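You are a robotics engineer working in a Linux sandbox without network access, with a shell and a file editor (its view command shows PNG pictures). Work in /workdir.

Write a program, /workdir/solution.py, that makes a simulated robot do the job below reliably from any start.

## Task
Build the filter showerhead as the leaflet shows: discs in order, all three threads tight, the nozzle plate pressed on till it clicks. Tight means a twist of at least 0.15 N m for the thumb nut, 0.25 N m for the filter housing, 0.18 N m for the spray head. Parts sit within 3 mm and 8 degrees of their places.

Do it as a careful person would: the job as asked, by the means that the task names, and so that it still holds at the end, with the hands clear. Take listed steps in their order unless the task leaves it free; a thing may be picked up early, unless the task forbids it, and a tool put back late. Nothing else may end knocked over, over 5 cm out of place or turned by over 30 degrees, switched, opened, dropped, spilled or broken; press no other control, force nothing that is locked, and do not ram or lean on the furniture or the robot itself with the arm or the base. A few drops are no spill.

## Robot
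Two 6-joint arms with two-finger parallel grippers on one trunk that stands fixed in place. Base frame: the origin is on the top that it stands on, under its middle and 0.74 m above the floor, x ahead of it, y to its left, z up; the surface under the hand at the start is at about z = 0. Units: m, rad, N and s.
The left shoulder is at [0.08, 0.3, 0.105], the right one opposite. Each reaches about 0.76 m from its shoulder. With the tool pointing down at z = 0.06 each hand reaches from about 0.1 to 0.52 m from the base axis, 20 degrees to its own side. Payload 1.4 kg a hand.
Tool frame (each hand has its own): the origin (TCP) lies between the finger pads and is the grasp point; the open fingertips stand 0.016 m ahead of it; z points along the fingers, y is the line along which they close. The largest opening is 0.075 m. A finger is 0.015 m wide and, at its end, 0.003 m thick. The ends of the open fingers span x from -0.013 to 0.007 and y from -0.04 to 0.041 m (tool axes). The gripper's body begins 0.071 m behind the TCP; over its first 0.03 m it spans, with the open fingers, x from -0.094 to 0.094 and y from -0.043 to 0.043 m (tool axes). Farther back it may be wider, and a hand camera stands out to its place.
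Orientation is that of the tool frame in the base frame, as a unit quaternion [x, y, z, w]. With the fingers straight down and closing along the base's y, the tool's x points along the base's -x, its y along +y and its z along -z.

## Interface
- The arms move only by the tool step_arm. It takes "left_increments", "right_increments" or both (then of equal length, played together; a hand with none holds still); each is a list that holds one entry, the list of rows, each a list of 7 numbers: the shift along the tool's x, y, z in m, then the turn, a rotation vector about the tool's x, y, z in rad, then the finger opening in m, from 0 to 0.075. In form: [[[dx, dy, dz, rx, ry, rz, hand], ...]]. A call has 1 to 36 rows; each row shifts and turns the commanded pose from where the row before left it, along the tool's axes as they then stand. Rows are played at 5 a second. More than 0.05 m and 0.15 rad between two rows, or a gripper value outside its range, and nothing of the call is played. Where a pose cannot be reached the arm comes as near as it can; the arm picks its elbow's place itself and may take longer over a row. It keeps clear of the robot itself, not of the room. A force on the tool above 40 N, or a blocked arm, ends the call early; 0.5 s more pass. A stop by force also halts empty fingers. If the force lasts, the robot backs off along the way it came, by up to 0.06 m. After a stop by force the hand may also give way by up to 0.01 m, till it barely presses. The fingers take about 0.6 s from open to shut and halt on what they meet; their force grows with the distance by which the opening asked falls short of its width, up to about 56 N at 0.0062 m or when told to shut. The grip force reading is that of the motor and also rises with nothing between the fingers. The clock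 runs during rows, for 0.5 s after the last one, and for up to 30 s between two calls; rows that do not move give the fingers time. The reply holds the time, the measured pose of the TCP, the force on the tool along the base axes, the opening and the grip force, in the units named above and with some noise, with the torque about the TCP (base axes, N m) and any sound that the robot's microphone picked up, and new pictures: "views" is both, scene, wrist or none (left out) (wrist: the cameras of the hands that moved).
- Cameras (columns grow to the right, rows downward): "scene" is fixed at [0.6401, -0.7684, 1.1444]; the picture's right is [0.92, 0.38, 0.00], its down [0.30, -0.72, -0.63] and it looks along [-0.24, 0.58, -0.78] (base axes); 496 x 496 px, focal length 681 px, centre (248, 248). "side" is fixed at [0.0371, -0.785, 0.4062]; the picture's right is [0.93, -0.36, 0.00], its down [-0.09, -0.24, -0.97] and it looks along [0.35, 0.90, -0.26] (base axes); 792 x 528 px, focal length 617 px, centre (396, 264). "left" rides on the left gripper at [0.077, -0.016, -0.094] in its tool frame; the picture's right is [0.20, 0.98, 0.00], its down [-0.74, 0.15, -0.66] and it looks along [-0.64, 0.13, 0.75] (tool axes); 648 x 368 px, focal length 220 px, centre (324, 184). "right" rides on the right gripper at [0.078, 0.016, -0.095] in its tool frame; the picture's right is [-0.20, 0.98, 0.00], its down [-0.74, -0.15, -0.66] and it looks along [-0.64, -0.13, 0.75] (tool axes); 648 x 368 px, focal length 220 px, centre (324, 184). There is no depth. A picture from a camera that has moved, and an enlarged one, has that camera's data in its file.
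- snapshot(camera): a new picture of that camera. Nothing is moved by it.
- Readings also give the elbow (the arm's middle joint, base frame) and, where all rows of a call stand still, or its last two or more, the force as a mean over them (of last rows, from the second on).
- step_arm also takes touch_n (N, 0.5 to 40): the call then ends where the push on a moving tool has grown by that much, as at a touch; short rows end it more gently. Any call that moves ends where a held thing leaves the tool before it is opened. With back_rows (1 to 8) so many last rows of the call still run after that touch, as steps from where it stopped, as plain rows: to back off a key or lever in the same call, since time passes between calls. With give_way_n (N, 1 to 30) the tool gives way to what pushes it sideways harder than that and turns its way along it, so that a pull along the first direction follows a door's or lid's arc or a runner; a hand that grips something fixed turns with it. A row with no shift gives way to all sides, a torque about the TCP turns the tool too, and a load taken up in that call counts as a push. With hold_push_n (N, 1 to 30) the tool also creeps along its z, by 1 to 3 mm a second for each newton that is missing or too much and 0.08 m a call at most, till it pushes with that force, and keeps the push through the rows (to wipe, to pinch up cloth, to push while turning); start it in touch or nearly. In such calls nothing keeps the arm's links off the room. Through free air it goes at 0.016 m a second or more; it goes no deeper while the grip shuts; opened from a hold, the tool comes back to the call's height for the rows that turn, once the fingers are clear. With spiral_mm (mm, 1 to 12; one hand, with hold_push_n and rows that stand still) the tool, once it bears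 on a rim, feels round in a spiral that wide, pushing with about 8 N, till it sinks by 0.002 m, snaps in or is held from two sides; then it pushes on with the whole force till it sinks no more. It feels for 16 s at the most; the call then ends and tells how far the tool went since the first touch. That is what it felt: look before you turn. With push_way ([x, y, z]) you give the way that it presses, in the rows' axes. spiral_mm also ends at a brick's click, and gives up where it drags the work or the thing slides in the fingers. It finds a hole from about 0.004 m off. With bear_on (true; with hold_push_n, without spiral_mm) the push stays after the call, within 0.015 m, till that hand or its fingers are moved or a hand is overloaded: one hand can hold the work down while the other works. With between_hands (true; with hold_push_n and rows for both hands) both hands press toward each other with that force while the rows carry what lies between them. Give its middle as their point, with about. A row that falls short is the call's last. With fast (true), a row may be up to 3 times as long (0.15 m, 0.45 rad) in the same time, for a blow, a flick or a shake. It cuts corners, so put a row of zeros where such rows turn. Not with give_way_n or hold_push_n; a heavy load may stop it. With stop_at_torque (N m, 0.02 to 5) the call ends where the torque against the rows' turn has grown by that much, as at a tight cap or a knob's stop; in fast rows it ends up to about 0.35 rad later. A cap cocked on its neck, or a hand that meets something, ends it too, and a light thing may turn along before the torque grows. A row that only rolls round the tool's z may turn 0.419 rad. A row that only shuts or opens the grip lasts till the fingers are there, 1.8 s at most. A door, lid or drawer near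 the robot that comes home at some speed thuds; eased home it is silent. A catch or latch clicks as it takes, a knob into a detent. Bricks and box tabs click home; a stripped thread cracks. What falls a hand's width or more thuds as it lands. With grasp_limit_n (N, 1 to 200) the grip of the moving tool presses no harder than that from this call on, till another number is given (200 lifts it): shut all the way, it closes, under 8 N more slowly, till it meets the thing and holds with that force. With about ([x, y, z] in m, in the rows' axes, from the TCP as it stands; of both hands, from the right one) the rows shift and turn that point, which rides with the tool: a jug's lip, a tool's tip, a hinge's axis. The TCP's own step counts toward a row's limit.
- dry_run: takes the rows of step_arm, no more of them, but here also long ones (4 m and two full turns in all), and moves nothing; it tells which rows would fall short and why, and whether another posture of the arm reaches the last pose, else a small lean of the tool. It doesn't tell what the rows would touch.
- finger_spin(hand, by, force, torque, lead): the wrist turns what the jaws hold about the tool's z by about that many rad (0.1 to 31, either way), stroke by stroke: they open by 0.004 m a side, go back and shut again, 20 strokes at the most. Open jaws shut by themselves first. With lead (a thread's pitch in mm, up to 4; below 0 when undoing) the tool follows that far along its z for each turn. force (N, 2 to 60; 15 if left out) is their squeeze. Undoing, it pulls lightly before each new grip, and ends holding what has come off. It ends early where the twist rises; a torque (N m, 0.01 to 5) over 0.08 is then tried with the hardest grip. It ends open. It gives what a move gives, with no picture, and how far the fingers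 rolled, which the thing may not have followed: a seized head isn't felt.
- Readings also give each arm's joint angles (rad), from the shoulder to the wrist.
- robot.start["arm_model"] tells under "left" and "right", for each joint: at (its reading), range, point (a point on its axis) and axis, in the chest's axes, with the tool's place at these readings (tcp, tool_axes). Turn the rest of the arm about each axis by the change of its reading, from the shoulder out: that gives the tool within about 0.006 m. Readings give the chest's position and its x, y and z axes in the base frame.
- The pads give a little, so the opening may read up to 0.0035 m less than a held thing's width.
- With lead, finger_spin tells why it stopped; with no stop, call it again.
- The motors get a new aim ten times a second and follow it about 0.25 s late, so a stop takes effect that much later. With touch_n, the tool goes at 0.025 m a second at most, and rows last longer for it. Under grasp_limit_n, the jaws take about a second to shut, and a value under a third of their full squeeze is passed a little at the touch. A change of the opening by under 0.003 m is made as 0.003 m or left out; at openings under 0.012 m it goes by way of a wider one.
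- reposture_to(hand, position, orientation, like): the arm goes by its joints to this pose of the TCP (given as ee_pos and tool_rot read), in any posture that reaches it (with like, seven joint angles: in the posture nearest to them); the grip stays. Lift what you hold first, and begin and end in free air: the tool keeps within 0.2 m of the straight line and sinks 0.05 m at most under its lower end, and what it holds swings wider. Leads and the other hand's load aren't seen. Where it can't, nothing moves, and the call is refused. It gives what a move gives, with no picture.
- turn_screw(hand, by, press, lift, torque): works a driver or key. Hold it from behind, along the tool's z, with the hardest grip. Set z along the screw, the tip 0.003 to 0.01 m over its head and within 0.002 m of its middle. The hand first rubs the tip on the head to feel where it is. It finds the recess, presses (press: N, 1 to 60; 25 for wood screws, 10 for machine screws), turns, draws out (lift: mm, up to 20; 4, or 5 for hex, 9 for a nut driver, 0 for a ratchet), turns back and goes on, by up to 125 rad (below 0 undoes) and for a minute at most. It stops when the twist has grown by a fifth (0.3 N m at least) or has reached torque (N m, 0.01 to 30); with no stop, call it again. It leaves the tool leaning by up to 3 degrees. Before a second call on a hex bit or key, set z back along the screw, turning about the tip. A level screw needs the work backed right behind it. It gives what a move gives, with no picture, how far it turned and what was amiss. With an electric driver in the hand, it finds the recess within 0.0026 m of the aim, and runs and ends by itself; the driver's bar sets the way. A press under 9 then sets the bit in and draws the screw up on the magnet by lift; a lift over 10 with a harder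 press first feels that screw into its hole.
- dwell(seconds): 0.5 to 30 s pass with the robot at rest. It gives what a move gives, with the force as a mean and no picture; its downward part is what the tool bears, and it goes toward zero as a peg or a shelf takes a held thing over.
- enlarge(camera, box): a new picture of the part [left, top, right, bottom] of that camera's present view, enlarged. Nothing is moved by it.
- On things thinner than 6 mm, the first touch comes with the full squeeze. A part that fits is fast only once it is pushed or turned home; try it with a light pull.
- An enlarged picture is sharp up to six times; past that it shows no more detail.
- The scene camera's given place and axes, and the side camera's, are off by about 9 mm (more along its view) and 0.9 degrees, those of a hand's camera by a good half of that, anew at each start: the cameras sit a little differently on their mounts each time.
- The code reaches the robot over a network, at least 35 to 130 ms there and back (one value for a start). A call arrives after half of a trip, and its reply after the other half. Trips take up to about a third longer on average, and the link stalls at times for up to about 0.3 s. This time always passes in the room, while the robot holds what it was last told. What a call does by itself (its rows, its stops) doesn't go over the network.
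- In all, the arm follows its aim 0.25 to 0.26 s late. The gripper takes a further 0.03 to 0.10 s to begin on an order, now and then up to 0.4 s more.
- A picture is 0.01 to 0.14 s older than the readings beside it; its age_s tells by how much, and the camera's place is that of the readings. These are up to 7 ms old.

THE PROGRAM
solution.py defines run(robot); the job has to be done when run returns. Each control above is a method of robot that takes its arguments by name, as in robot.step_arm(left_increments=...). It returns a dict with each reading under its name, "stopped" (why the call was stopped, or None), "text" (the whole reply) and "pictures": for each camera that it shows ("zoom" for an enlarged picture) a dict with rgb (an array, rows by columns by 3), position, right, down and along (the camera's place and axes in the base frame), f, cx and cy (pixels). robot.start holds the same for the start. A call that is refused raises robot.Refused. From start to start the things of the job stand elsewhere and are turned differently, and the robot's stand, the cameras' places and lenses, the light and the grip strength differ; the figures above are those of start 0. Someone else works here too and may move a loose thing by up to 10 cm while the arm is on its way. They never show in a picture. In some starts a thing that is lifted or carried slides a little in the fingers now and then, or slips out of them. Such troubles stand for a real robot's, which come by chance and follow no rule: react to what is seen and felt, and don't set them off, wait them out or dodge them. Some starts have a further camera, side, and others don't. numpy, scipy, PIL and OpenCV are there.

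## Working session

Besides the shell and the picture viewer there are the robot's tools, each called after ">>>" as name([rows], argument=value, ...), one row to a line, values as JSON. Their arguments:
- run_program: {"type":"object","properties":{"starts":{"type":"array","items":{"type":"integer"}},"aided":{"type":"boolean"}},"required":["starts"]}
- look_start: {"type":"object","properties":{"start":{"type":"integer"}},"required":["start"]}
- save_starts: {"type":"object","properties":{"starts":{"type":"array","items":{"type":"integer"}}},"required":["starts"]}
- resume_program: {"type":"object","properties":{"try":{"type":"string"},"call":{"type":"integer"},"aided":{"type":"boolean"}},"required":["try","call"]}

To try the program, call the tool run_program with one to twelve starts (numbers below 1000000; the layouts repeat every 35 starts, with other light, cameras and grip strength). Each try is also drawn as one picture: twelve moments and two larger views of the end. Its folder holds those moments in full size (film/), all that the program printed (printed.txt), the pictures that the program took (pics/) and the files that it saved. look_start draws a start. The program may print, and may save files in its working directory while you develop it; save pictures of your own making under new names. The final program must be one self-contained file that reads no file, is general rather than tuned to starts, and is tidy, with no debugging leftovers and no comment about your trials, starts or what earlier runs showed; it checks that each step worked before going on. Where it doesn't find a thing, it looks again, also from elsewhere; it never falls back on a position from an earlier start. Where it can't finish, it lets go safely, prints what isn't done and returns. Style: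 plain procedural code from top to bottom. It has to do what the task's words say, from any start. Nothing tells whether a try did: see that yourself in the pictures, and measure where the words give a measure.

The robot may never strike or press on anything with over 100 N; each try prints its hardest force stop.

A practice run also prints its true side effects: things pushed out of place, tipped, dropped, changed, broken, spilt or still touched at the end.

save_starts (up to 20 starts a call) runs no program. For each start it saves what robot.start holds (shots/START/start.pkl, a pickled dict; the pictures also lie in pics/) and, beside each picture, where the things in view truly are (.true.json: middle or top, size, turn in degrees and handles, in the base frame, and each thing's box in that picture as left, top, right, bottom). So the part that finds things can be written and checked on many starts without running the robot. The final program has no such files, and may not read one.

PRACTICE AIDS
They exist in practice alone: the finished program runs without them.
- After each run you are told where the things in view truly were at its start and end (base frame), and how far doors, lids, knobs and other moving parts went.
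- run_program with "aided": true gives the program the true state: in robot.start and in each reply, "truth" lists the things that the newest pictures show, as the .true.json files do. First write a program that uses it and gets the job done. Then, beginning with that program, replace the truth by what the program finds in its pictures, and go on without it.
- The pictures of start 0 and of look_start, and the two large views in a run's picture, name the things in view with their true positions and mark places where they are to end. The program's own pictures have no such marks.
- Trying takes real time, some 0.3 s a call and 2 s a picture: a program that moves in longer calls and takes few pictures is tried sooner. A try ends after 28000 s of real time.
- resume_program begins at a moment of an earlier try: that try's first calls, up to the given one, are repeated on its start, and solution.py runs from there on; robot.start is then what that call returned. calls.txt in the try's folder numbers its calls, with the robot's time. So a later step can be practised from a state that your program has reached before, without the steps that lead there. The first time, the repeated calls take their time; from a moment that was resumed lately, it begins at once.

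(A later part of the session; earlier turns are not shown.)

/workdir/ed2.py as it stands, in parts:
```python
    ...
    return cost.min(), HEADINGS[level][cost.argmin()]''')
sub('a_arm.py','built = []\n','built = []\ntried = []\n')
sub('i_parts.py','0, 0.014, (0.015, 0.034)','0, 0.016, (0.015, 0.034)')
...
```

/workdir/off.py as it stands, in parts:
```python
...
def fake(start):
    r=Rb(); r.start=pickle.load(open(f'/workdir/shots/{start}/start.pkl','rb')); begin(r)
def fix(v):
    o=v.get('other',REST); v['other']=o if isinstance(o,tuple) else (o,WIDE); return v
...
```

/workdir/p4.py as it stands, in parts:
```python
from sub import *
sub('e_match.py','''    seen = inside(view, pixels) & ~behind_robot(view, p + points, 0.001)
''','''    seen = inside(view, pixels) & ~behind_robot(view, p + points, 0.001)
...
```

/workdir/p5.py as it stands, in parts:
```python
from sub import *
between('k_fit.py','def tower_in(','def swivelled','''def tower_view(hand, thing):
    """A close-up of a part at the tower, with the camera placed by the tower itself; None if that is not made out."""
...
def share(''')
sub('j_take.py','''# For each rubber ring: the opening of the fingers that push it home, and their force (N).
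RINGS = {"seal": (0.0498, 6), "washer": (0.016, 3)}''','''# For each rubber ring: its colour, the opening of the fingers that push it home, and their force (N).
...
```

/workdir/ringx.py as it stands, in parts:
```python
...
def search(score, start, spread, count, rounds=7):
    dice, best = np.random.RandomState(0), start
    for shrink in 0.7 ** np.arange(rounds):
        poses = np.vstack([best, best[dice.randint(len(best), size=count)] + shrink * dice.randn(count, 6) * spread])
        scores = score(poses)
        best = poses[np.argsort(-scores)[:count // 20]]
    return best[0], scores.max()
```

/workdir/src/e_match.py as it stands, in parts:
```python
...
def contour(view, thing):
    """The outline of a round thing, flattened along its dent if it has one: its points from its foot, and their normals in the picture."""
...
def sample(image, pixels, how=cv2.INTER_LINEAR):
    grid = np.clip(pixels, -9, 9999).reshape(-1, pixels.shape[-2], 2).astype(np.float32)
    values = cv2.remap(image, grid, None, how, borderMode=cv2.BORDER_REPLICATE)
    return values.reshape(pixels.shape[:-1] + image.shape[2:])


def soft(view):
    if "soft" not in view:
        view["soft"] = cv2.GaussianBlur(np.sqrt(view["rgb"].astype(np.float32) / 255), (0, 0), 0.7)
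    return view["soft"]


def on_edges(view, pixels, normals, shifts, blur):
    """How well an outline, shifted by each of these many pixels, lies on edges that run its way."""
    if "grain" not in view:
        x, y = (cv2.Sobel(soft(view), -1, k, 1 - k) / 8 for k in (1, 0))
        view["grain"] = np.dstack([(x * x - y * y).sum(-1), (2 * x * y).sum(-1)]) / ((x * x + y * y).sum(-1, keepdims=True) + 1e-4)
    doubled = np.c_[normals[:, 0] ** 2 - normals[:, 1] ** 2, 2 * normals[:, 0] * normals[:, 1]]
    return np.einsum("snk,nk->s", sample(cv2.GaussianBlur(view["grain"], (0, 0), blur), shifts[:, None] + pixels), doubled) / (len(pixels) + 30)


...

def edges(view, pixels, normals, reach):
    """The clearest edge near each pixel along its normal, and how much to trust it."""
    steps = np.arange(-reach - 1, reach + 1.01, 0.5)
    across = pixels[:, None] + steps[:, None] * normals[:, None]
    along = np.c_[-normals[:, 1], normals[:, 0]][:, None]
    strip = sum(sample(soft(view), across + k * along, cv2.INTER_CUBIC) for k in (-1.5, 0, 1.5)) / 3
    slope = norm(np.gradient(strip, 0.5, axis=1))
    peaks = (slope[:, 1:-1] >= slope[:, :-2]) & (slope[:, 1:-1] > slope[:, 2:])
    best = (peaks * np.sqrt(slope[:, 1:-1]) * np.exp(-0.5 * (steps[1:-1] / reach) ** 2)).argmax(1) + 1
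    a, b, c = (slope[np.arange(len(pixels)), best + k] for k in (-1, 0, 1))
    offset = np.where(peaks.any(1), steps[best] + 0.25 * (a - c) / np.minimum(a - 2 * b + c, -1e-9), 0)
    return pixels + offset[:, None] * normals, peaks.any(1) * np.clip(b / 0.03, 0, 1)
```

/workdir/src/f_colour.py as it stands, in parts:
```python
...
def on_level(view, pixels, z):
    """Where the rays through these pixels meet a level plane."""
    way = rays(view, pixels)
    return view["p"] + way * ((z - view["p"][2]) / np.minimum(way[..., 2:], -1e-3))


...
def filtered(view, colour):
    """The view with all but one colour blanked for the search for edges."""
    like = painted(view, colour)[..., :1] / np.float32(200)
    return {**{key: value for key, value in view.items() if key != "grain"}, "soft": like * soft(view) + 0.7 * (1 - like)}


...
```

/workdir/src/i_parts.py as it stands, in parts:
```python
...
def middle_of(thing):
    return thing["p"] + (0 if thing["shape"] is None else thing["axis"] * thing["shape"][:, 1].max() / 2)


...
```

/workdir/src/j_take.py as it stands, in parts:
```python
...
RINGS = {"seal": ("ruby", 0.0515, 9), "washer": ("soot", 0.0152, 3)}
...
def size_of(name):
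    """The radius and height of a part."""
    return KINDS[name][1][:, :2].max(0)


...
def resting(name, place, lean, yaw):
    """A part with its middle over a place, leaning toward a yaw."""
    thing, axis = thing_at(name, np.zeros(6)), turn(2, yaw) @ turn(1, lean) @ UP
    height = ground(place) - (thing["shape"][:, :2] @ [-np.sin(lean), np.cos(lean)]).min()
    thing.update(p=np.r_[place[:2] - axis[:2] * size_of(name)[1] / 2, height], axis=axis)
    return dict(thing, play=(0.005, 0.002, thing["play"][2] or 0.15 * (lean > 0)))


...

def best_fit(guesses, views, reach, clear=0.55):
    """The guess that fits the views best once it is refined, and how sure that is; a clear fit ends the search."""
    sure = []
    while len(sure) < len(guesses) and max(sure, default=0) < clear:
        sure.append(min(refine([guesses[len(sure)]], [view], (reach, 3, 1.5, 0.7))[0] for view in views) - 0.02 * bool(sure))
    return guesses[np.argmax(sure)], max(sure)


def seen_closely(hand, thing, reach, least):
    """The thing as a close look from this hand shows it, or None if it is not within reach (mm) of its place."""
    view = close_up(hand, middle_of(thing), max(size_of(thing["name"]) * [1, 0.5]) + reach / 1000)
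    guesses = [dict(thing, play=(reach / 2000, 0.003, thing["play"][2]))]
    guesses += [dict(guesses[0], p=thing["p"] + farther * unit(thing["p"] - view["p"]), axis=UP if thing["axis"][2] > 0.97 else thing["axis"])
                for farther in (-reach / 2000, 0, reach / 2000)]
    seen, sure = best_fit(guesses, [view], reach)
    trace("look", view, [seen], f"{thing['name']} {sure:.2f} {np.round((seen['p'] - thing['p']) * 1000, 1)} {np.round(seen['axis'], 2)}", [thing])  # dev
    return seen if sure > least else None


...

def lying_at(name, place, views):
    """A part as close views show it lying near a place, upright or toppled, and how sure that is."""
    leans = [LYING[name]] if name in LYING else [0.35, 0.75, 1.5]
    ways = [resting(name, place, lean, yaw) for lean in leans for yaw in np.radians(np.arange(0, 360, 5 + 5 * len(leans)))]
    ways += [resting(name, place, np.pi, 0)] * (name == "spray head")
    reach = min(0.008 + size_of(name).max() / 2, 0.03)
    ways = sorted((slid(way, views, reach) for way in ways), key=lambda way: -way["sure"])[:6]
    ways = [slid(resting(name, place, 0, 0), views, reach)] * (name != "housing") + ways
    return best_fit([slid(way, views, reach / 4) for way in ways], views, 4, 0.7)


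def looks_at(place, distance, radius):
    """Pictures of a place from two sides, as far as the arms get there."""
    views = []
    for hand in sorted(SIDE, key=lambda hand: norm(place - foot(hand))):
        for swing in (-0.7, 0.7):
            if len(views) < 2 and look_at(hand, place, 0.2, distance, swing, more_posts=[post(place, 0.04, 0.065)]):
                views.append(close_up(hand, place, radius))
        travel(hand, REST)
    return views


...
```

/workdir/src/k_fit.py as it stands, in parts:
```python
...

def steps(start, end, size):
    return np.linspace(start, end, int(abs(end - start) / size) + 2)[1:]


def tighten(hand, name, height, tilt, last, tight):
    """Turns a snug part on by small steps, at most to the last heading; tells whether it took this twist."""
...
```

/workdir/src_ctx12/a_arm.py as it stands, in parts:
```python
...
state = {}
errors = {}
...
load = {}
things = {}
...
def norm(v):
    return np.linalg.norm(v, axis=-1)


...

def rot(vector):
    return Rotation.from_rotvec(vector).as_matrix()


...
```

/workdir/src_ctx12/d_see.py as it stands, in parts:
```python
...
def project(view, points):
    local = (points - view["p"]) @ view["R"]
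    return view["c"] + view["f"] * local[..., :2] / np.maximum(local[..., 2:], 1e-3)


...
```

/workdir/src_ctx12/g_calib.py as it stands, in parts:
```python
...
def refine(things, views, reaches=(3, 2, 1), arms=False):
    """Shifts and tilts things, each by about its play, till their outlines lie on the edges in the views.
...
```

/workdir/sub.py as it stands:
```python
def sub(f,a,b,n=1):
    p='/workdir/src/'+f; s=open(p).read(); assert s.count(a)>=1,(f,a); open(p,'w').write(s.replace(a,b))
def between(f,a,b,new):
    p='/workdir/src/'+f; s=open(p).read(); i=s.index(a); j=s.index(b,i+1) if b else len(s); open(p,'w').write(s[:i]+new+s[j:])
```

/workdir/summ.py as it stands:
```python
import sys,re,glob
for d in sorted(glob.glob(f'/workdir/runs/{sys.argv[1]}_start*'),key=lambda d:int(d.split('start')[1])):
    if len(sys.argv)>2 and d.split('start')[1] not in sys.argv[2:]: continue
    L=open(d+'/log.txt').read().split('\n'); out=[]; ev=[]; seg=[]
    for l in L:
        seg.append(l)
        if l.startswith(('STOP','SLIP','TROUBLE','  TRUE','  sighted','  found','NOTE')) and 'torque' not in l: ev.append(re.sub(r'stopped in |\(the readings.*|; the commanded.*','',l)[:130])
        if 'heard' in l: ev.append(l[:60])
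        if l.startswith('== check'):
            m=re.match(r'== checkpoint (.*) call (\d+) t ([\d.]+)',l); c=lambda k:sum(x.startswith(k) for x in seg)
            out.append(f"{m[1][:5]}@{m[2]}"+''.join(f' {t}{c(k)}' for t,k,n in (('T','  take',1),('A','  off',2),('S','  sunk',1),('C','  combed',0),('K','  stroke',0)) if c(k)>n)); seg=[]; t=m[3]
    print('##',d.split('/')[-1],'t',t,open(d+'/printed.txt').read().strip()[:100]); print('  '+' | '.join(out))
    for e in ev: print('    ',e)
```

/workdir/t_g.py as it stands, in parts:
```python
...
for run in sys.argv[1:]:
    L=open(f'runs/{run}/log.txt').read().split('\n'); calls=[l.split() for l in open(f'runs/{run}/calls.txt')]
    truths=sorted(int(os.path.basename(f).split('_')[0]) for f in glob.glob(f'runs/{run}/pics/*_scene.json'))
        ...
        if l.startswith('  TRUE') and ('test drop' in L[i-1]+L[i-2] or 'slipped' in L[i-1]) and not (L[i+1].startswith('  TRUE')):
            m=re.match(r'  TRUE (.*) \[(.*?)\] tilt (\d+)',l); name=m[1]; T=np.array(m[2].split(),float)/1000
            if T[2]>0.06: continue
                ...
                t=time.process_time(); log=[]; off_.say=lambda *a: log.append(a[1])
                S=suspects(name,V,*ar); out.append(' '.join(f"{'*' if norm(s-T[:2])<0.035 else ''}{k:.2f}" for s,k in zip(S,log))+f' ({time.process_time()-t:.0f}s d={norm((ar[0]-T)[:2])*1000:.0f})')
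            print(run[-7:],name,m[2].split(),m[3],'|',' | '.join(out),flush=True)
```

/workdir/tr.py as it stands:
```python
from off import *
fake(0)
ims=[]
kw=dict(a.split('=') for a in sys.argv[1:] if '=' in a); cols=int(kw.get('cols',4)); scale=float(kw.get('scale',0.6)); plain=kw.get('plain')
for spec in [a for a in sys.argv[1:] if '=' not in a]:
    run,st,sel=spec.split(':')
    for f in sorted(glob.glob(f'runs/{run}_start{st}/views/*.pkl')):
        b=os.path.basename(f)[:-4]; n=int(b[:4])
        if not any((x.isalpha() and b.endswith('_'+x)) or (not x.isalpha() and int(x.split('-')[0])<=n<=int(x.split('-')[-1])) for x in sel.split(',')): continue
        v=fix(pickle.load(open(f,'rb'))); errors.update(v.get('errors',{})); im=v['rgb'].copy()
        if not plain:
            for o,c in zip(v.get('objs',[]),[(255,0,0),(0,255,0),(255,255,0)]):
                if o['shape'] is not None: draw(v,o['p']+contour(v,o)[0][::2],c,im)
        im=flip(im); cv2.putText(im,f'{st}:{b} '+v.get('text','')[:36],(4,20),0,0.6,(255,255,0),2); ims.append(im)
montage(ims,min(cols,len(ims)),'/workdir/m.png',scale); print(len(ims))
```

>>> run_program(starts=[45,48,59,44,46,47], aided=true)

```text
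start 45: the program ran to its end; ended at 2053 s after 1251 calls; force stops 0; side effects: none; picture: runs/077_start45/film.png
truly, at the start (base frame, m): housing seal middle [0.124, -0.004, 0.02], turned -135.0 degrees; mesh screen middle [0.393, 0.046, 0.004], turned -169.0 degrees; copper filter disc middle [0.545, 0.311, 0.007], turned -61.0 degrees; calcium filter disc middle [0.381, 0.14, 0.007], turned 137.0 degrees; carbon filter disc middle [0.311, 0.348, 0.007], turned -86.0 degrees; clay filter disc middle [0.276, 0.18, 0.007], turned 57.0 degrees; zeolite filter disc middle [0.245, 0.305, 0.007], turned 122.0 degrees; mesh screen middle [0.629, 0.184, 0.004], turned -158.0 degrees; flow limiter middle [0.183, 0.203, 0.01], turned -71.0 degrees; rubber washer middle [0.078, -0.049, 0.02], turned -135.0 degrees; thumb nut middle [0.437, 0.165, 0.007], turned -60.0 degrees; filter housing middle [0.298, -0.256, 0.029], turned 57.0 degrees; spray head middle [0.297, -0.091, 0.031], turned -119.0 degrees; nozzle plate middle [0.112, 0.153, 0.007], turned 135.0 degrees; leaflet middle [0.669, 0.012, 0.133], turned -135.0 degrees
truly, at the end (base frame, m): housing seal middle [0.29, 0.063, 0.063], turned -136.0 degrees; mesh screen middle [0.289, 0.063, 0.151], turned 116.0 degrees; copper filter disc middle [0.291, 0.063, 0.089], turned -114.0 degrees; calcium filter disc middle [0.29, 0.063, 0.101], turned 139.0 degrees; carbon filter disc middle [0.29, 0.063, 0.114], turned -152.0 degrees; clay filter disc middle [0.291, 0.063, 0.127], turned 21.0 degrees; zeolite filter disc middle [0.29, 0.063, 0.14], turned 21.0 degrees; mesh screen middle [0.29, 0.063, 0.078], turned 165.0 degrees; flow limiter middle [0.289, 0.063, 0.195], turned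 -84.0 degrees; rubber washer middle [0.29, 0.063, 0.198], turned 126.0 degrees; thumb nut middle [0.29, 0.064, 0.161], turned -115.0 degrees; filter housing middle [0.29, 0.064, 0.131], turned -120.0 degrees; spray head middle [0.29, 0.064, 0.214], turned -131.0 degrees; nozzle plate middle [0.29, 0.064, 0.243], turned 70.0 degrees
A mishap: test drop.

start 48: the program ran to its end; ended at 343 s after 161 calls; force stops 0; side effects: none; picture: runs/077_start48/film.png
truly, at the start (base frame, m): housing seal middle [0.351, -0.219, 0.019], turned -93.0 degrees; mesh screen middle [0.52, 0.139, 0.004], turned -164.0 degrees; copper filter disc middle [0.49, 0.333, 0.007], turned 81.0 degrees; calcium filter disc middle [0.325, 0.108, 0.007], turned 118.0 degrees; carbon filter disc middle [0.454, 0.245, 0.007], turned -145.0 degrees; clay filter disc middle [0.217, 0.084, 0.007], turned 78.0 degrees; zeolite filter disc middle [0.305, 0.206, 0.007], turned -119.0 degrees; mesh screen middle [0.314, -0.047, 0.004], turned 84.0 degrees; flow limiter middle [0.566, -0.163, 0.01], turned 118.0 degrees; rubber washer middle [0.34, -0.28, 0.02], turned -90.0 degrees; thumb nut middle [0.536, 0.218, 0.007], turned 102.0 degrees; filter housing middle [0.204, -0.409, 0.029], turned 137.0 degrees; spray head middle [0.524, 0.011, 0.031], turned 78.0 degrees; nozzle plate middle [0.494, -0.117, 0.007], turned -17.0 degrees; leaflet middle [0.697, 0.143, 0.133], turned -91.0 degrees
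truly, at the end (base frame, m): housing seal middle [0.352, -0.219, 0.019], turned -89.0 degrees; mesh screen middle [0.52, 0.139, 0.004], turned -164.0 degrees; copper filter disc middle [0.49, 0.333, 0.007], turned 81.0 degrees; calcium filter disc middle [0.325, 0.108, 0.007], turned 118.0 degrees; carbon filter disc middle [0.454, 0.245, 0.007], turned -145.0 degrees; clay filter disc middle [0.217, 0.084, 0.007], turned 78.0 degrees; zeolite filter disc middle [0.305, 0.206, 0.007], turned -119.0 degrees; mesh screen middle [0.314, -0.047, 0.004], turned 84.0 degrees; flow limiter middle [0.566, -0.163, 0.01], turned 118.0 degrees; rubber washer middle [0.34, -0.28, 0.02], turned -90.0 degrees; thumb nut middle [0.536, 0.218, 0.007], turned 102.0 degrees; filter housing middle [0.204, -0.409, 0.029], turned 137.0 degrees; spray head middle [0.524, 0.011, 0.031], turned 78.0 degrees; nozzle plate middle [0.494, -0.117, 0.007], turned -17.0 degrees
A mishap: the seal slipped out of the fingers.
Stopped: the seal is nowhere to be seen. Not done: seal, first mesh, copper disc, calcium disc, carbon disc, clay disc, zeolite disc, second mesh, thumb nut, housing, flow limiter, washer, spray head, nozzle plate.

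start 59: the program ran to its end; ended at 791 s after 457 calls; force stops 0; side effects: none; picture: runs/077_start59/film.png
truly, at the start (base frame, m): housing seal middle [0.19, 0.035, 0.02], turned -90.0 degrees; mesh screen middle [0.28, 0.528, 0.004], turned -72.0 degrees; copper filter disc middle [0.232, 0.347, 0.007], turned 153.0 degrees; calcium filter disc middle [0.25, 0.453, 0.007], turned 5.0 degrees; carbon filter disc middle [0.008, 0.486, 0.007], turned 44.0 degrees; clay filter disc middle [0.158, 0.595, 0.007], turned -16.0 degrees; zeolite filter disc middle [0.328, 0.227, 0.007], turned -65.0 degrees; mesh screen middle [0.114, 0.177, 0.004], turned -13.0 degrees; flow limiter middle [0.357, 0.045, 0.01], turned 87.0 degrees; rubber washer middle [0.182, -0.03, 0.016], turned -87.0 degrees; thumb nut middle [0.318, 0.392, 0.007], turned 164.0 degrees; filter housing middle [0.283, -0.132, 0.029], turned -109.0 degrees; spray head middle [0.319, 0.099, 0.031], turned 1.0 degrees; nozzle plate middle [0.417, 0.061, 0.007], turned -165.0 degrees; leaflet middle [0.503, 0.363, 0.133], turned -88.0 degrees; masking tape middle [0.58, -0.36, 0.013], turned -95.0 degrees
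truly, at the end (base frame, m): housing seal middle [0.259, 0.2, 0.063], turned -126.0 degrees; mesh screen middle [0.261, 0.2, 0.078], turned -124.0 degrees; copper filter disc middle [0.26, 0.199, 0.088], turned 69.0 degrees; calcium filter disc middle [0.26, 0.2, 0.101], turned -53.0 degrees; carbon filter disc middle [0.261, 0.2, 0.114], turned -118.0 degrees; clay filter disc middle [0.261, 0.2, 0.127], turned -111.0 degrees; zeolite filter disc middle [0.328, 0.227, 0.007], turned -65.0 degrees; mesh screen middle [0.114, 0.177, 0.004], turned -13.0 degrees; flow limiter middle [0.357, 0.045, 0.01], turned 87.0 degrees; rubber washer middle [0.182, -0.03, 0.016], turned -87.0 degrees; thumb nut middle [0.318, 0.392, 0.007], turned 164.0 degrees; filter housing middle [0.283, -0.132, 0.029], turned -109.0 degrees; spray head middle [0.319, 0.099, 0.031], turned 1.0 degrees; nozzle plate middle [0.417, 0.061, 0.007], turned -165.0 degrees; leaflet middle [0.503, 0.363, 0.133], turned -88.0 degrees; masking tape middle [0.58, -0.36, 0.013], turned -95.0 degrees
Stopped: the zeolite disc is nowhere to be seen. Not done: zeolite disc, second mesh, thumb nut, housing, flow limiter, washer, spray head, nozzle plate.

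start 44: the program ran to its end; ended at 2076 s after 1248 calls; force stops 0; side effects: none; picture: runs/077_start44/film.png
truly, at the start (base frame, m): housing seal middle [0.346, -0.119, 0.02], turned -89.0 degrees; mesh screen middle [0.34, 0.195, 0.004], turned -154.0 degrees; copper filter disc middle [0.394, 0.28, 0.007], turned -85.0 degrees; calcium filter disc middle [0.191, 0.094, 0.007], turned -14.0 degrees; carbon filter disc middle [0.565, -0.053, 0.007], turned 65.0 degrees; clay filter disc middle [0.498, 0.024, 0.007], turned 22.0 degrees; zeolite filter disc middle [0.495, 0.127, 0.007], turned -103.0 degrees; mesh screen middle [0.51, 0.264, 0.004], turned 172.0 degrees; flow limiter middle [0.426, -0.112, 0.01], turned 20.0 degrees; rubber washer middle [0.34, -0.18, 0.02], turned -90.0 degrees; thumb nut middle [0.276, 0.426, 0.007], turned -47.0 degrees; filter housing middle [0.289, -0.296, 0.029], turned -145.0 degrees; spray head middle [0.284, 0.009, 0.031], turned 107.0 degrees; nozzle plate middle [0.538, -0.238, 0.007], turned 52.0 degrees; leaflet middle [0.685, 0.299, 0.133], turned -86.0 degrees; masking tape middle [0.73, -0.51, 0.013], turned -95.0 degrees
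truly, at the end (base frame, m): housing seal middle [0.41, 0.05, 0.063], turned -123.0 degrees; mesh screen middle [0.411, 0.049, 0.151], turned -176.0 degrees; copper filter disc middle [0.411, 0.05, 0.089], turned -123.0 degrees; calcium filter disc middle [0.41, 0.049, 0.101], turned 1.0 degrees; carbon filter disc middle [0.411, 0.05, 0.114], turned 38.0 degrees; clay filter disc middle [0.41, 0.05, 0.127], turned -24.0 degrees; zeolite filter disc middle [0.411, 0.05, 0.14], turned -65.0 degrees; mesh screen middle [0.41, 0.049, 0.078], turned 127.0 degrees; flow limiter middle [0.41, 0.05, 0.195], turned 21.0 degrees; rubber washer middle [0.533, -0.066, 0.01], turned 173.0 degrees; thumb nut middle [0.41, 0.05, 0.161], turned -45.0 degrees; filter housing middle [0.41, 0.05, 0.131], turned 135.0 degrees; spray head middle [0.284, 0.009, 0.031], turned 107.0 degrees; nozzle plate middle [0.538, -0.238, 0.007], turned 52.0 degrees
The washer does not sit in its place yet.
Stopped: the washer is nowhere to be seen. Not done: washer, spray head, nozzle plate.

start 46: the program ran to its end; ended at 1860 s after 1174 calls; force stops 0; side effects: none; picture: runs/077_start46/film.png
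truly, at the start (base frame, m): housing seal middle [0.34, -0.115, 0.02], turned -90.0 degrees; mesh screen middle [0.289, 0.281, 0.004], turned 131.0 degrees; copper filter disc middle [0.5, 0.112, 0.007], turned -95.0 degrees; calcium filter disc middle [0.483, -0.094, 0.007], turned -154.0 degrees; carbon filter disc middle [0.385, 0.418, 0.007], turned -93.0 degrees; clay filter disc middle [0.518, 0.376, 0.007], turned 21.0 degrees; zeolite filter disc middle [0.342, 0.193, 0.007], turned -12.0 degrees; mesh screen middle [0.233, 0.074, 0.004], turned -66.0 degrees; flow limiter middle [0.423, -0.103, 0.01], turned 35.0 degrees; rubber washer middle [0.34, -0.18, 0.02], turned -90.0 degrees; thumb nut middle [0.503, 0.222, 0.007], turned 62.0 degrees; filter housing middle [0.35, -0.356, 0.029], turned -175.0 degrees; spray head middle [0.522, 0.003, 0.031], turned 173.0 degrees; nozzle plate middle [0.532, -0.344, 0.007], turned -102.0 degrees; leaflet middle [0.707, 0.242, 0.133], turned -92.0 degrees; masking tape middle [0.73, -0.51, 0.013], turned -95.0 degrees
truly, at the end (base frame, m): housing seal middle [0.41, 0.05, 0.063], turned -129.0 degrees; mesh screen middle [0.41, 0.049, 0.151], turned 97.0 degrees; copper filter disc middle [0.411, 0.05, 0.088], turned -43.0 degrees; calcium filter disc middle [0.41, 0.05, 0.101], turned -151.0 degrees; carbon filter disc middle [0.41, 0.05, 0.114], turned -152.0 degrees; clay filter disc middle [0.41, 0.049, 0.127], turned -30.0 degrees; zeolite filter disc middle [0.41, 0.049, 0.14], turned -34.0 degrees; mesh screen middle [0.411, 0.051, 0.078], turned -100.0 degrees; flow limiter middle [0.41, 0.05, 0.195], turned 45.0 degrees; rubber washer middle [0.411, 0.05, 0.199], turned 10.0 degrees; thumb nut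 middle [0.41, 0.05, 0.161], turned 28.0 degrees; filter housing middle [0.41, 0.05, 0.131], turned 160.0 degrees; spray head middle [0.514, 0.007, 0.031], turned 173.0 degrees; nozzle plate middle [0.532, -0.344, 0.007], turned -102.0 degrees
A mishap: test drop.
Stopped: the spray head is nowhere to be seen. Not done: spray head, nozzle plate.

start 47: the program ran to its end; ended at 2291 s after 1392 calls; force stops 0; side effects: none; picture: runs/077_start47/film.png
truly, at the start (base frame, m): housing seal middle [0.34, -0.115, 0.02], turned -90.0 degrees; mesh screen middle [0.521, 0.092, 0.004], turned -18.0 degrees; copper filter disc middle [0.138, 0.213, 0.007], turned 61.0 degrees; calcium filter disc middle [0.438, 0.18, 0.007], turned 12.0 degrees; carbon filter disc middle [0.42, 0.383, 0.007], turned -74.0 degrees; clay filter disc middle [0.451, 0.295, 0.007], turned -50.0 degrees; zeolite filter disc middle [0.268, 0.113, 0.007], turned 27.0 degrees; mesh screen middle [0.321, 0.198, 0.004], turned 146.0 degrees; flow limiter middle [0.278, -0.048, 0.01], turned 109.0 degrees; rubber washer middle [0.336, -0.18, 0.016], turned -81.0 degrees; thumb nut middle [0.497, 0.0, 0.007], turned 4.0 degrees; filter housing middle [0.552, -0.131, 0.029], turned -96.0 degrees; spray head middle [0.337, -0.039, 0.031], turned 94.0 degrees; nozzle plate middle [0.436, -0.273, 0.007], turned -140.0 degrees; leaflet middle [0.661, 0.375, 0.133], turned -85.0 degrees; masking tape middle [0.73, -0.51, 0.013], turned -95.0 degrees
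truly, at the end (base frame, m): housing seal middle [0.41, 0.05, 0.063], turned -85.0 degrees; mesh screen middle [0.41, 0.05, 0.078], turned -42.0 degrees; copper filter disc middle [0.41, 0.049, 0.088], turned 32.0 degrees; calcium filter disc middle [0.411, 0.049, 0.101], turned -10.0 degrees; carbon filter disc middle [0.411, 0.05, 0.114], turned -124.0 degrees; clay filter disc middle [0.41, 0.049, 0.127], turned -90.0 degrees; zeolite filter disc middle [0.41, 0.049, 0.14], turned 30.0 degrees; mesh screen middle [0.411, 0.05, 0.151], turned 119.0 degrees; flow limiter middle [0.41, 0.05, 0.195], turned 77.0 degrees; rubber washer middle [0.41, 0.05, 0.199], turned 28.0 degrees; thumb nut middle [0.41, 0.05, 0.161], turned 59.0 degrees; filter housing middle [0.41, 0.05, 0.131], turned 146.0 degrees; spray head middle [0.41, 0.05, 0.214], turned -39.0 degrees; nozzle plate middle [0.41, 0.05, 0.243], turned 51.0 degrees; leaflet middle [0.661, 0.375, 0.133], turned -85.0 degrees
A mishap: test drop.
```

```bash
cd /workdir && python summ.py 077 | cut -c1-330
```

```text
## 077_start44 t 2076.2 The washer does not sit in its place yet.
Stopped: the washer is nowhere to be seen. Not done: washe
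  surve@56 | seal@161 C2 | first@207 | coppe@255 | calci@309 | carbo@366 | clay @423 | zeoli@469 | secon@516 | thumb@739 T2 S2 K19 | housi@919 T2 K11 | flow @966 | stopp@1248 T2 C2
       sighted 0.8 [254. 373.]
       found 0.82 [254. 374.   6.] [0. 0. 1.]
       TEXT 1113 heard: thud
       TRUE washer [533 -66  10] tilt 90 yaw 173.0 size [0.021, 0.02, 0.005]
       sighted 0.35 [327. -91.]
       sighted 0.31 [539. -68.]
       sighted 0.26 [364. -94.]
       found 0.24 [ 326. -100.   13.] [-0.23  0.43  0.87]
       found 0.28 [547. -55.   5.] [ 0.02 -0.01  1.  ]
       found 0.24 [374. -97.  10.] [0.02 0.03 1.  ]
       sighted 0.35 [  -0. -377.]
       sighted 0.49 [543. -61.]
       sighted 0.29 [ 328. -110.]
       sighted 0.28 [-69.   4.]
       found 0.27 [542. -63.  10.] [-0.3  -0.94  0.15]
       found 0.24 [ 325. -109.   27.] [-0.09 -0.99  0.04]
## 077_start45 t 2052.8 A mishap: test drop.
  surve@56 | seal@187 C3 | first@232 | coppe@278 | calci@325 | carbo@371 | clay @423 | zeoli@475 | secon@524 | thumb@709 S2 K17 | housi@868 K10 | flow @916 | washe@1004 S3 | spray@1191 T2 K11 | nozzl@1251
     NOTE dropped at [282. -96.  78.]
     TROUBLE test drop
       TRUE spray head [296 -94  31] tilt 0 yaw -119.0 size [0.058, 0.058, 0.062]
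       sighted 0.81 [421. -81.]
       sighted 0.74 [220.  17.]
       sighted 0.71 [281. -98.]
       found 0.17 [ 448. -111.   23.] [0.33 0.89 0.3 ]
       found 0.14 [243.  29.  32.] [ 0.89 -0.31  0.34]
       found 0.64 [283. -97.  32.] [0. 0. 1.]
       TEXT 1245 heard: snap
## 077_start46 t 1859.5 A mishap: test drop.
Stopped: the spray head is nowhere to be seen. Not done: spray head, nozzle pla
  surve@56 | seal@119 C1 | first@181 T2 | coppe@262 T2 | calci@317 | carbo@367 | clay @417 | zeoli@465 | secon@515 | thumb@716 S2 K17 | housi@894 T2 A3 K11 | flow @942 | washe@1058 T2 C1 | stopp@1174
       sighted 0.87 [201. 120.]
       found 0.74 [200. 120.   4.] [0. 0. 1.]
     NOTE dropped at [518.   6.  71.]
     TROUBLE test drop
       TRUE spray head [514   7  31] tilt 0 yaw 173.0 size [0.058, 0.058, 0.062]
       sighted 0.65 [ 341. -109.]
       sighted 0.58 [344. -70.]
       sighted 0.57 [392. -15.]
       found 0.16 [ 337. -105.   40.] [0.89 0.32 0.33]
       found 0.13 [345. -97.  31.] [-0.9   0.32  0.3 ]
       found 0.21 [404.   1.  31.] [-0.01  0.02 -1.  ]
       sighted 0.74 [ -24. -323.]
       sighted 0.69 [ -52. -304.]
       sighted 0.5 [29. 44.]
       found 0.18 [18.  9. 31.] [0. 0. 1.]
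       sighted 0.82 [ -52. -332.]
       sighted 0.52 [ -99. -233.]
## 077_start47 t 2290.6 A mishap: test drop.
  surve@56 | seal@153 T2 A3 C1 | first@197 | coppe@278 T2 | calci@328 | carbo@378 | clay @429 | zeoli@470 | secon@517 | thumb@719 K18 | housi@902 T2 A3 K11 | flow @950 | washe@1104 T2 A4 S4 C1 | spray@1279 T2 K12 | nozzl@1392 T3
       sighted 0.89 [ 348. -111.]
       found 0.68 [ 348. -110.   19.] [-0.   -0.01  1.  ]
     NOTE dropped at [347. -31.  74.]
     TROUBLE test drop
       TRUE spray head [307 -30  24] tilt 73 yaw 83.0 size [0.058, 0.058, 0.062]
       sighted 0.72 [310. -28.]
       sighted 0.45 [320. -66.]
       found 0.65 [315. -25.  24.] [-0.94  0.19  0.29]
       sighted 0.56 [ 481. -331.]
       found 0.79 [ 484. -333.    7.] [0. 0. 1.]
       TEXT 1386 heard: snap
## 077_start48 t 342.7 A mishap: the seal slipped out of the fingers.
Stopped: the seal is nowhere to be seen. Not done: se
  surve@57 | stopp@161
     STOP 73 row 7 (right hand): the held thing left the tool
     TROUBLE the seal slipped out of the fingers
       TRUE seal [ 352 -219   19] tilt 16 yaw -89.0 size [0.059, 0.059, 0.005]
       sighted 0.35 [ 359. -219.]
       found 0.3 [ 362. -221.   18.] [ 0.01 -0.03  1.  ]
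       sighted 0.43 [ 360. -218.]
       found 0.3 [ 362. -221.   18.] [ 0.   -0.04  1.  ]
## 077_start59 t 791.5 Stopped: the zeolite disc is nowhere to be seen. Not done: zeolite disc, second mesh, thumb nut, hou
  surve@56 | seal@120 C1 | first@168 | coppe@216 | calci@264 | carbo@313 | clay @364 | stopp@457
       sighted 0.7 [332. 229.]
       sighted 0.55 [311. 248.]
       found 0.25 [335. 226.  21.] [-0.29  0.53  0.8 ]
       found 0.3 [329. 230.   6.] [0. 0. 1.]
       sighted 0.67 [332. 230.]
       found 0.26 [323. 248.  14.] [-0.21 -0.25  0.94]
```

```bash
cd /workdir && sed -n '/checkpoint clay/,$p' runs/077_start59/log.txt | cut -c1-120 | head -12; ls runs/077_start59/views | tail -12 | tr '\n' ' '; ls runs/077_start48/views | tr '\n' ' '; ls runs/077_start44/views | tail -30 | tr '\n' ' '; ls -l --time-style=full-iso runs/077_start47/film.png; python tr.py 077:59:365-400 077:48:again 077:44:1235-1245 cols=4 scale=0.5
```

```text
== checkpoint clay disc call 364 t 582.9 cpu 84 MB 499 wall 83544
zeolite disc None inf shift (np.float64(0.7163616258558689), 'left')
  take [  0. -24.] [331. 230.   0.] [0. 0. 1.]
  look 368 zeolite disc 0.64 [-1.8  0.4  0.1] [0. 0. 1.]
  sighted 0.7 [332. 229.]
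  sighted 0.55 [311. 248.]
  found 0.25 [335. 226.  21.] [-0.29  0.53  0.8 ]
  found 0.3 [329. 230.   6.] [0. 0. 1.]
  sighted 0.67 [332. 230.]
  found 0.26 [323. 248.  14.] [-0.21 -0.25  0.94]
== checkpoint stopped call 457 t 791.5 cpu 103 MB 499 wall 83668
0317_look.pkl 0320_look.pkl 0335_tower.pkl 0336_tower.pkl 0364_tower.pkl 0368_look.pkl 0379_00_again.pkl 0379_01_again.pkl 0384_00_again.pkl 0384_01_again.pkl 0457_00_again.pkl 0457_01_again.pkl 0060_look.pkl 0062_look.pkl 0088_00_again.pkl 0088_01_again.pkl 0161_00_again.pkl 0161_01_again.pkl 0972_look.pkl 0998_look.pkl 1001_look.pkl 1013_tower.pkl 1014_tower.pkl 1018_tower.pkl 1019_tower.pkl 1030_ring.pkl 1038_ring.pkl 1053_ring.pkl 1058_ring.pkl 1077_ring.pkl 1084_ring.pkl 1104_ring.pkl 1111_ring.pkl 1128_ring.pkl 1134_ring.pkl 1141_ring.pkl 1146_ring.pkl 1149_ring.pkl 1160_00_again.pkl 1160_01_again.pkl 1165_00_again.pkl 1165_01_again.pkl 1170_00_again.pkl 1170_01_again.pkl 1243_00_again.pkl 1243_01_again.pkl 1248_00_again.pkl 1248_01_again.pkl -rw-r--r-- 1 agent agent 1263071 1970-01-01 00:00:00.000000000 +0000 runs/077_start47/film.png
11
```

View /workdir/m.png

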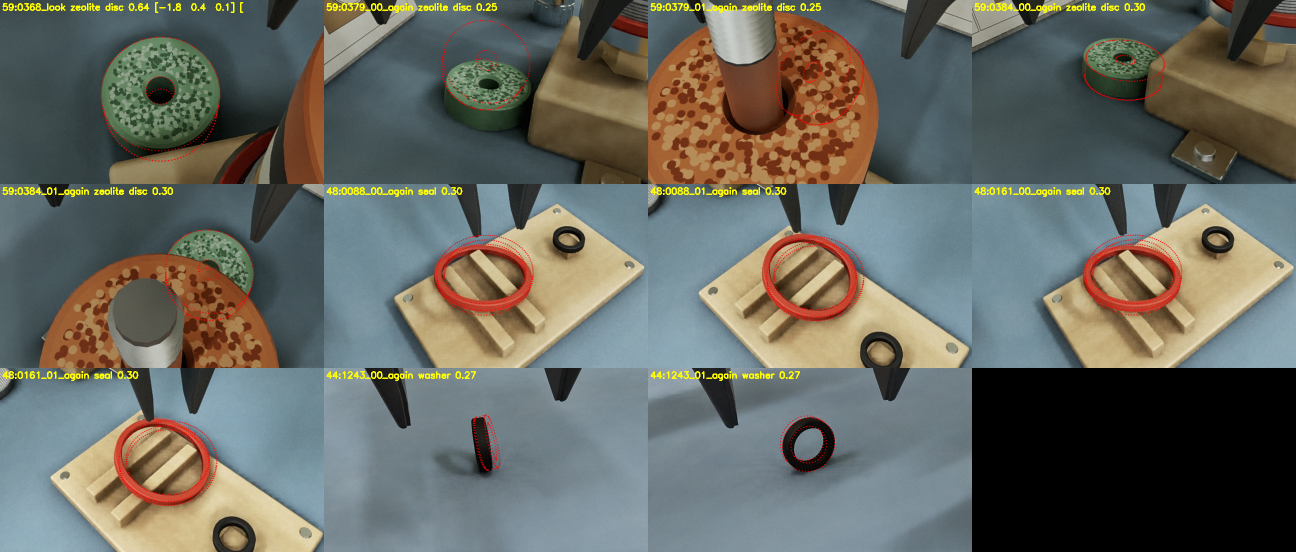

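```bash
cd /workdir && cat > ed.py <<'EOF'
from sub import *
between('e_match.py','def on_edges(','def edges(','''def on_edges(view, pixels, normals, reach):
    """Shifts of up to so many pixels, and how well each lays an outline on edges that run its way."""
    if "grain" not in view:
        x, y = (cv2.Sobel(soft(view), -1, k, 1 - k) / 8 for k in (1, 0))
        view["grain"] = np.dstack([(x * x - y * y).sum(-1), (2 * x * y).sum(-1)]) / ((x * x + y * y).sum(-1, keepdims=True) + 1e-4)
    grain = cv2.GaussianBlur(view["grain"], (0, 0), reach / 22)
    shifts = np.stack(np.meshgrid(*[np.linspace(-reach, reach, 31)] * 2), -1).reshape(-1, 2)
    doubled = np.c_[normals[:, 0] ** 2 - normals[:, 1] ** 2, 2 * normals[:, 0] * normals[:, 1]]
    return shifts, np.einsum("snk,nk->s", sample(grain, shifts[:, None] + pixels), doubled) / (len(pixels) + 30)


def best_shift(view, pixels, normals, reach):
    shifts, scores = on_edges(view, pixels, normals, reach)
    return shifts[(scores * (1 - 0.25 * (norm(shifts) / reach) ** 2)).argmax()]


def slid(thing, views, reach):
    """The thing moved, by up to a reach and less in height, to where its outline lies best on edges, with how well it does."""
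    moves = reach * np.stack(np.meshgrid(*[np.linspace(-1, 1, 31)] * 2, np.linspace(-0.4, 0.4, 13)), -1).reshape(-1, 31, 3)
    total = -0.1 * abs(moves[..., 2]) / reach
    for view in views:
        points, normals = (rows[::2] for rows in contour(view, thing))
        if len(points) > 5:
            middle = thing["p"] + points.mean(0)
            pixels = view["f"] * reach / norm(middle - view["p"])
            scores = on_edges(view, project(view, thing["p"] + points), normals, pixels)[1].reshape(31, 31)
            total = total + sample(np.pad(scores, 1).astype(np.float32), 16 + 15 * (project(view, middle + moves) - project(view, middle)) / pixels)
    return dict(thing, p=thing["p"] + moves.reshape(-1, 3)[total.argmax()], sure=total.max())


''')
between('j_take.py','def lying_at(','def looks_at(','''def lying_at(name, place, views):
    """A part as close views show it lying near a place, upright or toppled, and how sure that is."""
    leans = {"housing": [90], "flow limiter": [0, 90], "spray head": [0, 73, 180, 150, 110]}.get(name, [0, 15, 32, 55, 88])
    ways = [resting(name, place, lean, yaw) for lean in np.radians(leans) for yaw in steps(0, 2 * np.pi, 0.27 / (np.sin(lean) + 0.01))]
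    reach = min(0.008 + size_of(name).max() / 2, 0.028)
    plain = [filtered(view, RINGS[name][0]) for view in views] if name in RINGS else views
    ways = [slid(way, plain, reach) for way in ways]
    ways = ways[:1] + sorted(ways[1:], key=lambda way: -way["sure"])[:6]
    return best_fit([slid(way, plain, reach / 3) for way in ways], views, 100 * reach, 0.7)


''')
between('j_take.py','def best_fit(','def seen_closely(','''def best_fit(guesses, views, reach, clear=0.55):
    """The guess that fits the views best once it is refined, and how sure that is; a clear fit ends the search."""
    sure = []
    while len(sure) < len(guesses) and max(sure, default=0) < clear:
        guess = guesses[len(sure)]
        fits = [refine([guess], views, (reach, min(reach, 3), 1.5, 0.7))[0]]
        fits += [refine([dict(guess)], [view], (1.5, 0.7))[0] for view in views if len(views) > 1]
        sure.append(np.mean(sorted(fits)[-2:]) - 0.02 * bool(sure))
    return guesses[np.argmax(sure)], max(sure)


''')
sub('k_fit.py','''def steps(start, end, size):
    return np.linspace(start, end, int(abs(end - start) / size) + 2)[1:]


''','')
sub('a_arm.py','''def rot(vector):''','''def steps(start, end, size):
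    return np.linspace(start, end, int(abs(end - start) / size) + 2)[1:]


def rot(vector):''')
EOF
python ed.py && cat > t_f.py <<'EOF'
from off import *
import time,re
fake(0)
for run in sys.argv[1:]:
    s,*rest=pickle.load(open(f'runs/{run}/ck_survey.pkl','rb')); things.clear(); things.update(rest[4]); state.update({k:v for k,v in s.items() if k!='reply'})
    TR=[]; last=None
    for l in open(f'runs/{run}/log.txt'):
        m=re.match(r'  TRUE (.*) \[(.*?)\] tilt (\d+)',l)
        if m: TR.append((m[1],np.array(m[2].split(),float),int(m[3])))
    false=[]
    for f in sorted(glob.glob(f'runs/{run}/views/*_00_again.pkl')):
        V=[fix(pickle.load(open(g,'rb'))) for g in sorted(glob.glob(f.replace('_00_','_0?_')))]
        o=V[0]['objs'][0]; name=o['name']; errors.update(V[0]['errors']); t=time.process_time()
        pl=np.mean([on_level(v,np.array(v['rgb'].shape[1::-1])/2,middle_of(o)[2]) for v in V],0)
        if norm(pl-middle_of(o))>0.03: pl=middle_of(o)
        tr=[x for x in TR if x[0]==name and norm(x[1][:2]-pl[:2]*1000)<35]
        if not tr and name=='spray head' and len(false)>4: continue
        th,sure=lying_at(name,pl,V)
        if tr or sure>0.35: print(run[4:],os.path.basename(f)[:4],V[0]['text'],'->',round(sure,2),np.round(middle_of(th)*1000),np.degrees(np.arccos(th['axis'][2])).round(),'true',tr and tr[0][1:],f'{time.process_time()-t:.0f}s',flush=True)
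        else: false.append(f'{name[:4]}{sure:.2f}')
    print('  false',*false)
EOF
(python t_f.py 077_start48 077_start44 077_start59 077_start46 077_start47 071_start10 071_start9 > a.txt 2>&1 & python t_f.py 077_start45 072_start55 071_start14 071_start15 072_start43 > b.txt 2>&1; wait); cat a.txt b.txt | sed 's/array//; s/start//' | tr -s ' ' | cut -c1-130
```

```text
48 0088 seal 0.30 -> 0.68 [ 360. -218. 19.] 16.0 true (([ 352., -219., 19.]), 16) 3s
48 0161 seal 0.30 -> 0.67 [ 361. -218. 18.] 15.0 true (([ 352., -219., 19.]), 16) 3s
 false
44 0534 thumb nut 0.82 -> 0.83 [254. 374. 6.] 0.0 true [] 1s
44 1160 washer 0.24 -> 0.36 [ 338. -107. 15.] 55.0 true [] 2s
44 1165 washer 0.28 -> 0.65 [544. -61. 8.] 90.0 true (([533., -66., 10.]), 90) 2s
44 1243 washer 0.27 -> 0.66 [544. -61. 8.] 90.0 true (([533., -66., 10.]), 90) 2s
 false wash0.20 wash0.33
 false zeol0.32 zeol0.24 zeol0.33
46 0135 first mesh 0.74 -> 0.76 [200. 120. 4.] 0.0 true [] 2s
 false spra0.22 spra0.20 spra0.25 spra0.28
47 0083 seal 0.68 -> 0.7 [ 348. -110. 19.] 1.0 true [] 3s
47 1133 spray head 0.65 -> 0.64 [315. -25. 23.] 73.0 true (([307., -30., 24.]), 73) 3s
47 1295 nozzle plate 0.79 -> 0.79 [ 485. -332. 6.] 0.0 true [] 1s
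 false
10 0086 flow limiter 0.71 -> 0.65 [141. 216. 8.] 90.0 true (([149., 213., 7.]), 90) 1s
10 0322 thumb nut 0.79 -> 0.81 [424. 163. 5.] 0.0 true (([433., 166., 7.]), 0) 2s
10 0394 washer 0.80 -> 0.82 [177. 47. 3.] 1.0 true (([188., 46., 3.]), 180) 2s
10 0450 first mesh 0.36 -> 0.58 [627. 186. -1.] 0.0 true (([625., 185., 4.]), 0) 3s
10 0518 nozzle plate 0.88 -> 0.9 [103. 154. 7.] 0.0 true (([111., 151., 7.]), 0) 2s
10 0549 nozzle plate 0.91 -> 0.92 [103. 154. 7.] 0.0 true (([111., 151., 7.]), 0) 2s
10 0581 nozzle plate 0.92 -> 0.92 [103. 154. 8.] 0.0 true (([111., 151., 7.]), 0) 2s
10 0659 flow limiter 0.75 -> 0.71 [452. 380. 1.] 93.0 true (([458., 380., 7.]), 90) 1s
10 0717 spray head 0.21 -> 0.61 [201. -8. 30.] 179.0 true (([213., -9., 31.]), 180) 3s
10 0809 spray head 0.22 -> 0.61 [201. -8. 30.] 179.0 true (([213., -9., 31.]), 180) 3s
10 0849 seal 0.45 -> 0.54 [ 64. -47. 12.] 3.0 true (([ 79., -46., 11.]), 180) 4s
10 0953 copper disc 0.80 -> 0.79 [424. -93. 6.] 0.0 true (([436., -90., 7.]), 0) 2s
 false spra0.24 spra0.29 spra0.30 spra0.20 spra0.29
9 0085 flow limiter 0.74 -> 0.7 [413. -89. 6.] 92.0 true (([406., -91., 7.]), 90) 1s
9 0318 thumb nut 0.77 -> 0.78 [282. 429. 5.] 0.0 true (([275., 426., 7.]), 0) 1s
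9 0382 washer 0.66 -> 0.76 [ 302. -127. 7.] 33.0 true (([ 295., -128., 8.]), 147) 2s
9 0494 first mesh 0.73 -> 0.76 [508. 261. 4.] 0.0 true (([501., 259., 4.]), 0) 2s
9 0560 nozzle plate 0.93 -> 0.93 [ 546. -239. 6.] 0.0 true (([ 538., -240., 7.]), 0) 2s
9 0663 flow limiter 0.68 -> 0.71 [199. 361. 6.] 91.0 true (([192., 358., 6.]), 90) 1s
9 0858 seal 0.72 -> 0.71 [ 348. -115. 18.] 2.0 true (([ 340., -117., 20.]), 0) 3s
9 0930 copper disc 0.81 -> 0.81 [399. 282. 6.] 0.0 true (([391., 279., 7.]), 0) 2s
 false spra0.20 spra0.29 spra0.25 spra0.26 spra0.24
45 1044 spray head 0.64 -> 0.65 [283. -96. 31.] 0.0 true (([296., -94., 31.]), 0) 3s
 false spra0.30 spra0.19
55 1760 housing 0.41 -> 0.5 [296. 209. 30.] 90.0 true (([305., 210., 29.]), 90) 2s
55 2164 spray head 0.14 -> 0.37 [ 234. -362. 25.] 73.0 true (([ 241., -357., 24.]), 73) 3s
55 2169 spray head 0.14 -> 0.32 [ 235. -364. 23.] 71.0 true (([ 241., -357., 24.]), 73) 3s
55 2262 spray head 0.19 -> 0.61 [ 235. -362. 25.] 73.0 true (([ 241., -357., 24.]), 73) 3s
 false spra0.17 spra0.23 spra0.18 spra0.23 spra0.20
14 0088 flow limiter 0.84 -> 0.86 [479. -0. 11.] 0.0 true (([470., -6., 10.]), 180) 1s
14 0152 spray head 0.67 -> 0.69 [246. 46. 32.] 0.0 true (([237., 41., 31.]), 0) 3s
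14 0254 thumb nut 0.64 -> 0.63 [ 44. -39. 10.] 91.0 true (([ 37., -45., 13.]), 90) 2s
14 0309 washer 0.47 -> 0.47 [ 366. -124. 10.] 56.0 true [] 2s
14 0380 first mesh 0.32 -> 0.66 [435. 380. 18.] 91.0 true (([424., 372., 21.]), 90) 3s
14 0385 first mesh 0.24 -> 0.36 [249. -55. 20.] 86.0 true [] 3s
14 0424 first mesh 0.32 -> 0.64 [435. 380. 18.] 91.0 true (([424., 372., 21.]), 90) 3s
14 0458 nozzle plate 0.91 -> 0.91 [ 466. -191. 6.] 0.0 true (([ 456., -195., 7.]), 0) 2s
14 0626 spray head 0.17 -> 0.71 [186. 154. 26.] 73.0 true (([176., 148., 24.]), 73) 2s
14 0631 spray head 0.14 -> 0.67 [186. 154. 26.] 73.0 true (([195., 175., 31.]), 0) 3s
14 0685 spray head 0.18 -> 0.7 [186. 154. 26.] 73.0 true (([176., 148., 24.]), 73) 3s
14 0764 seal 0.71 -> 0.72 [ 297. -159. 19.] 1.0 true (([ 288., -163., 20.]), 0) 3s
14 0864 copper disc 0.85 -> 0.81 [533. 297. 3.] 0.0 true (([522., 290., 7.]), 180) 2s
 false wash0.32 firs0.35 firs0.34 flow0.32 flow0.33
15 0089 flow limiter 0.67 -> 0.72 [ 439. -144. 5.] 91.0 true (([ 429., -151., 7.]), 90) 1s
15 0106 flow limiter 0.73 -> 0.72 [446. -52. 7.] 90.0 true [] 1s
15 0212 spray head 0.13 -> 0.52 [309. -25. 24.] 179.0 true [] 3s
15 0266 spray head 0.19 -> 0.5 [ 44. 118. 25.] 72.0 true (([ 38., 112., 24.]), 73) 3s
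15 0346 thumb nut 0.57 -> 0.65 [511. 49. 13.] 90.0 true (([505., 40., 13.]), 90) 2s
15 0384 washer 0.26 -> 0.3 [417. 11. 36.] 17.0 true (([410., 51., 77.]), 0) 2s
15 0389 washer 0.33 -> 0.4 [ 335. -112. 25.] 55.0 true [] 2s
15 0428 washer 0.29 -> 0.42 [ 338. -114. 27.] 55.0 true [] 2s
15 0506 first mesh 0.70 -> 0.73 [255. 2. 4.] 0.0 true (([248., -3., 4.]), 0) 2s
15 0572 nozzle plate 0.32 -> 0.87 [357. -44. 11.] 10.0 true (([349., -51., 11.]), 170) 2s
15 0611 nozzle plate 0.33 -> 0.87 [358. -44. 11.] 10.0 true (([349., -51., 11.]), 170) 2s
15 0660 nozzle plate 0.32 -> 0.87 [357. -44. 11.] 10.0 true (([349., -51., 11.]), 170) 2s
15 0702 flow limiter 0.67 -> 0.74 [ 201. -170. 6.] 91.0 true (([ 191., -144., 6.]), 90) 1s
15 0872 seal 0.40 -> 0.65 [ 345. -128. 17.] 16.0 true [] 4s
15 0921 seal 0.43 -> 0.65 [ 345. -128. 18.] 16.0 true [] 4s
15 0970 seal 0.42 -> 0.65 [ 345. -128. 17.] 17.0 true [] 4s
15 1006 copper disc 0.84 -> 0.84 [515. 183. 6.] 0.0 true (([509., 176., 7.]), 0) 2s
 false spra0.28 spra0.26 spra0.29 spra0.28 spra0.30 wash0.28 wash0.20 wash0.29 wash0.19 nozz0.33 nozz0.35 nozz0.27 nozz0.30 seal0.
43 1232 washer 0.69 -> 0.83 [168. 1. 15.] 34.0 true [] 2s
 false
```

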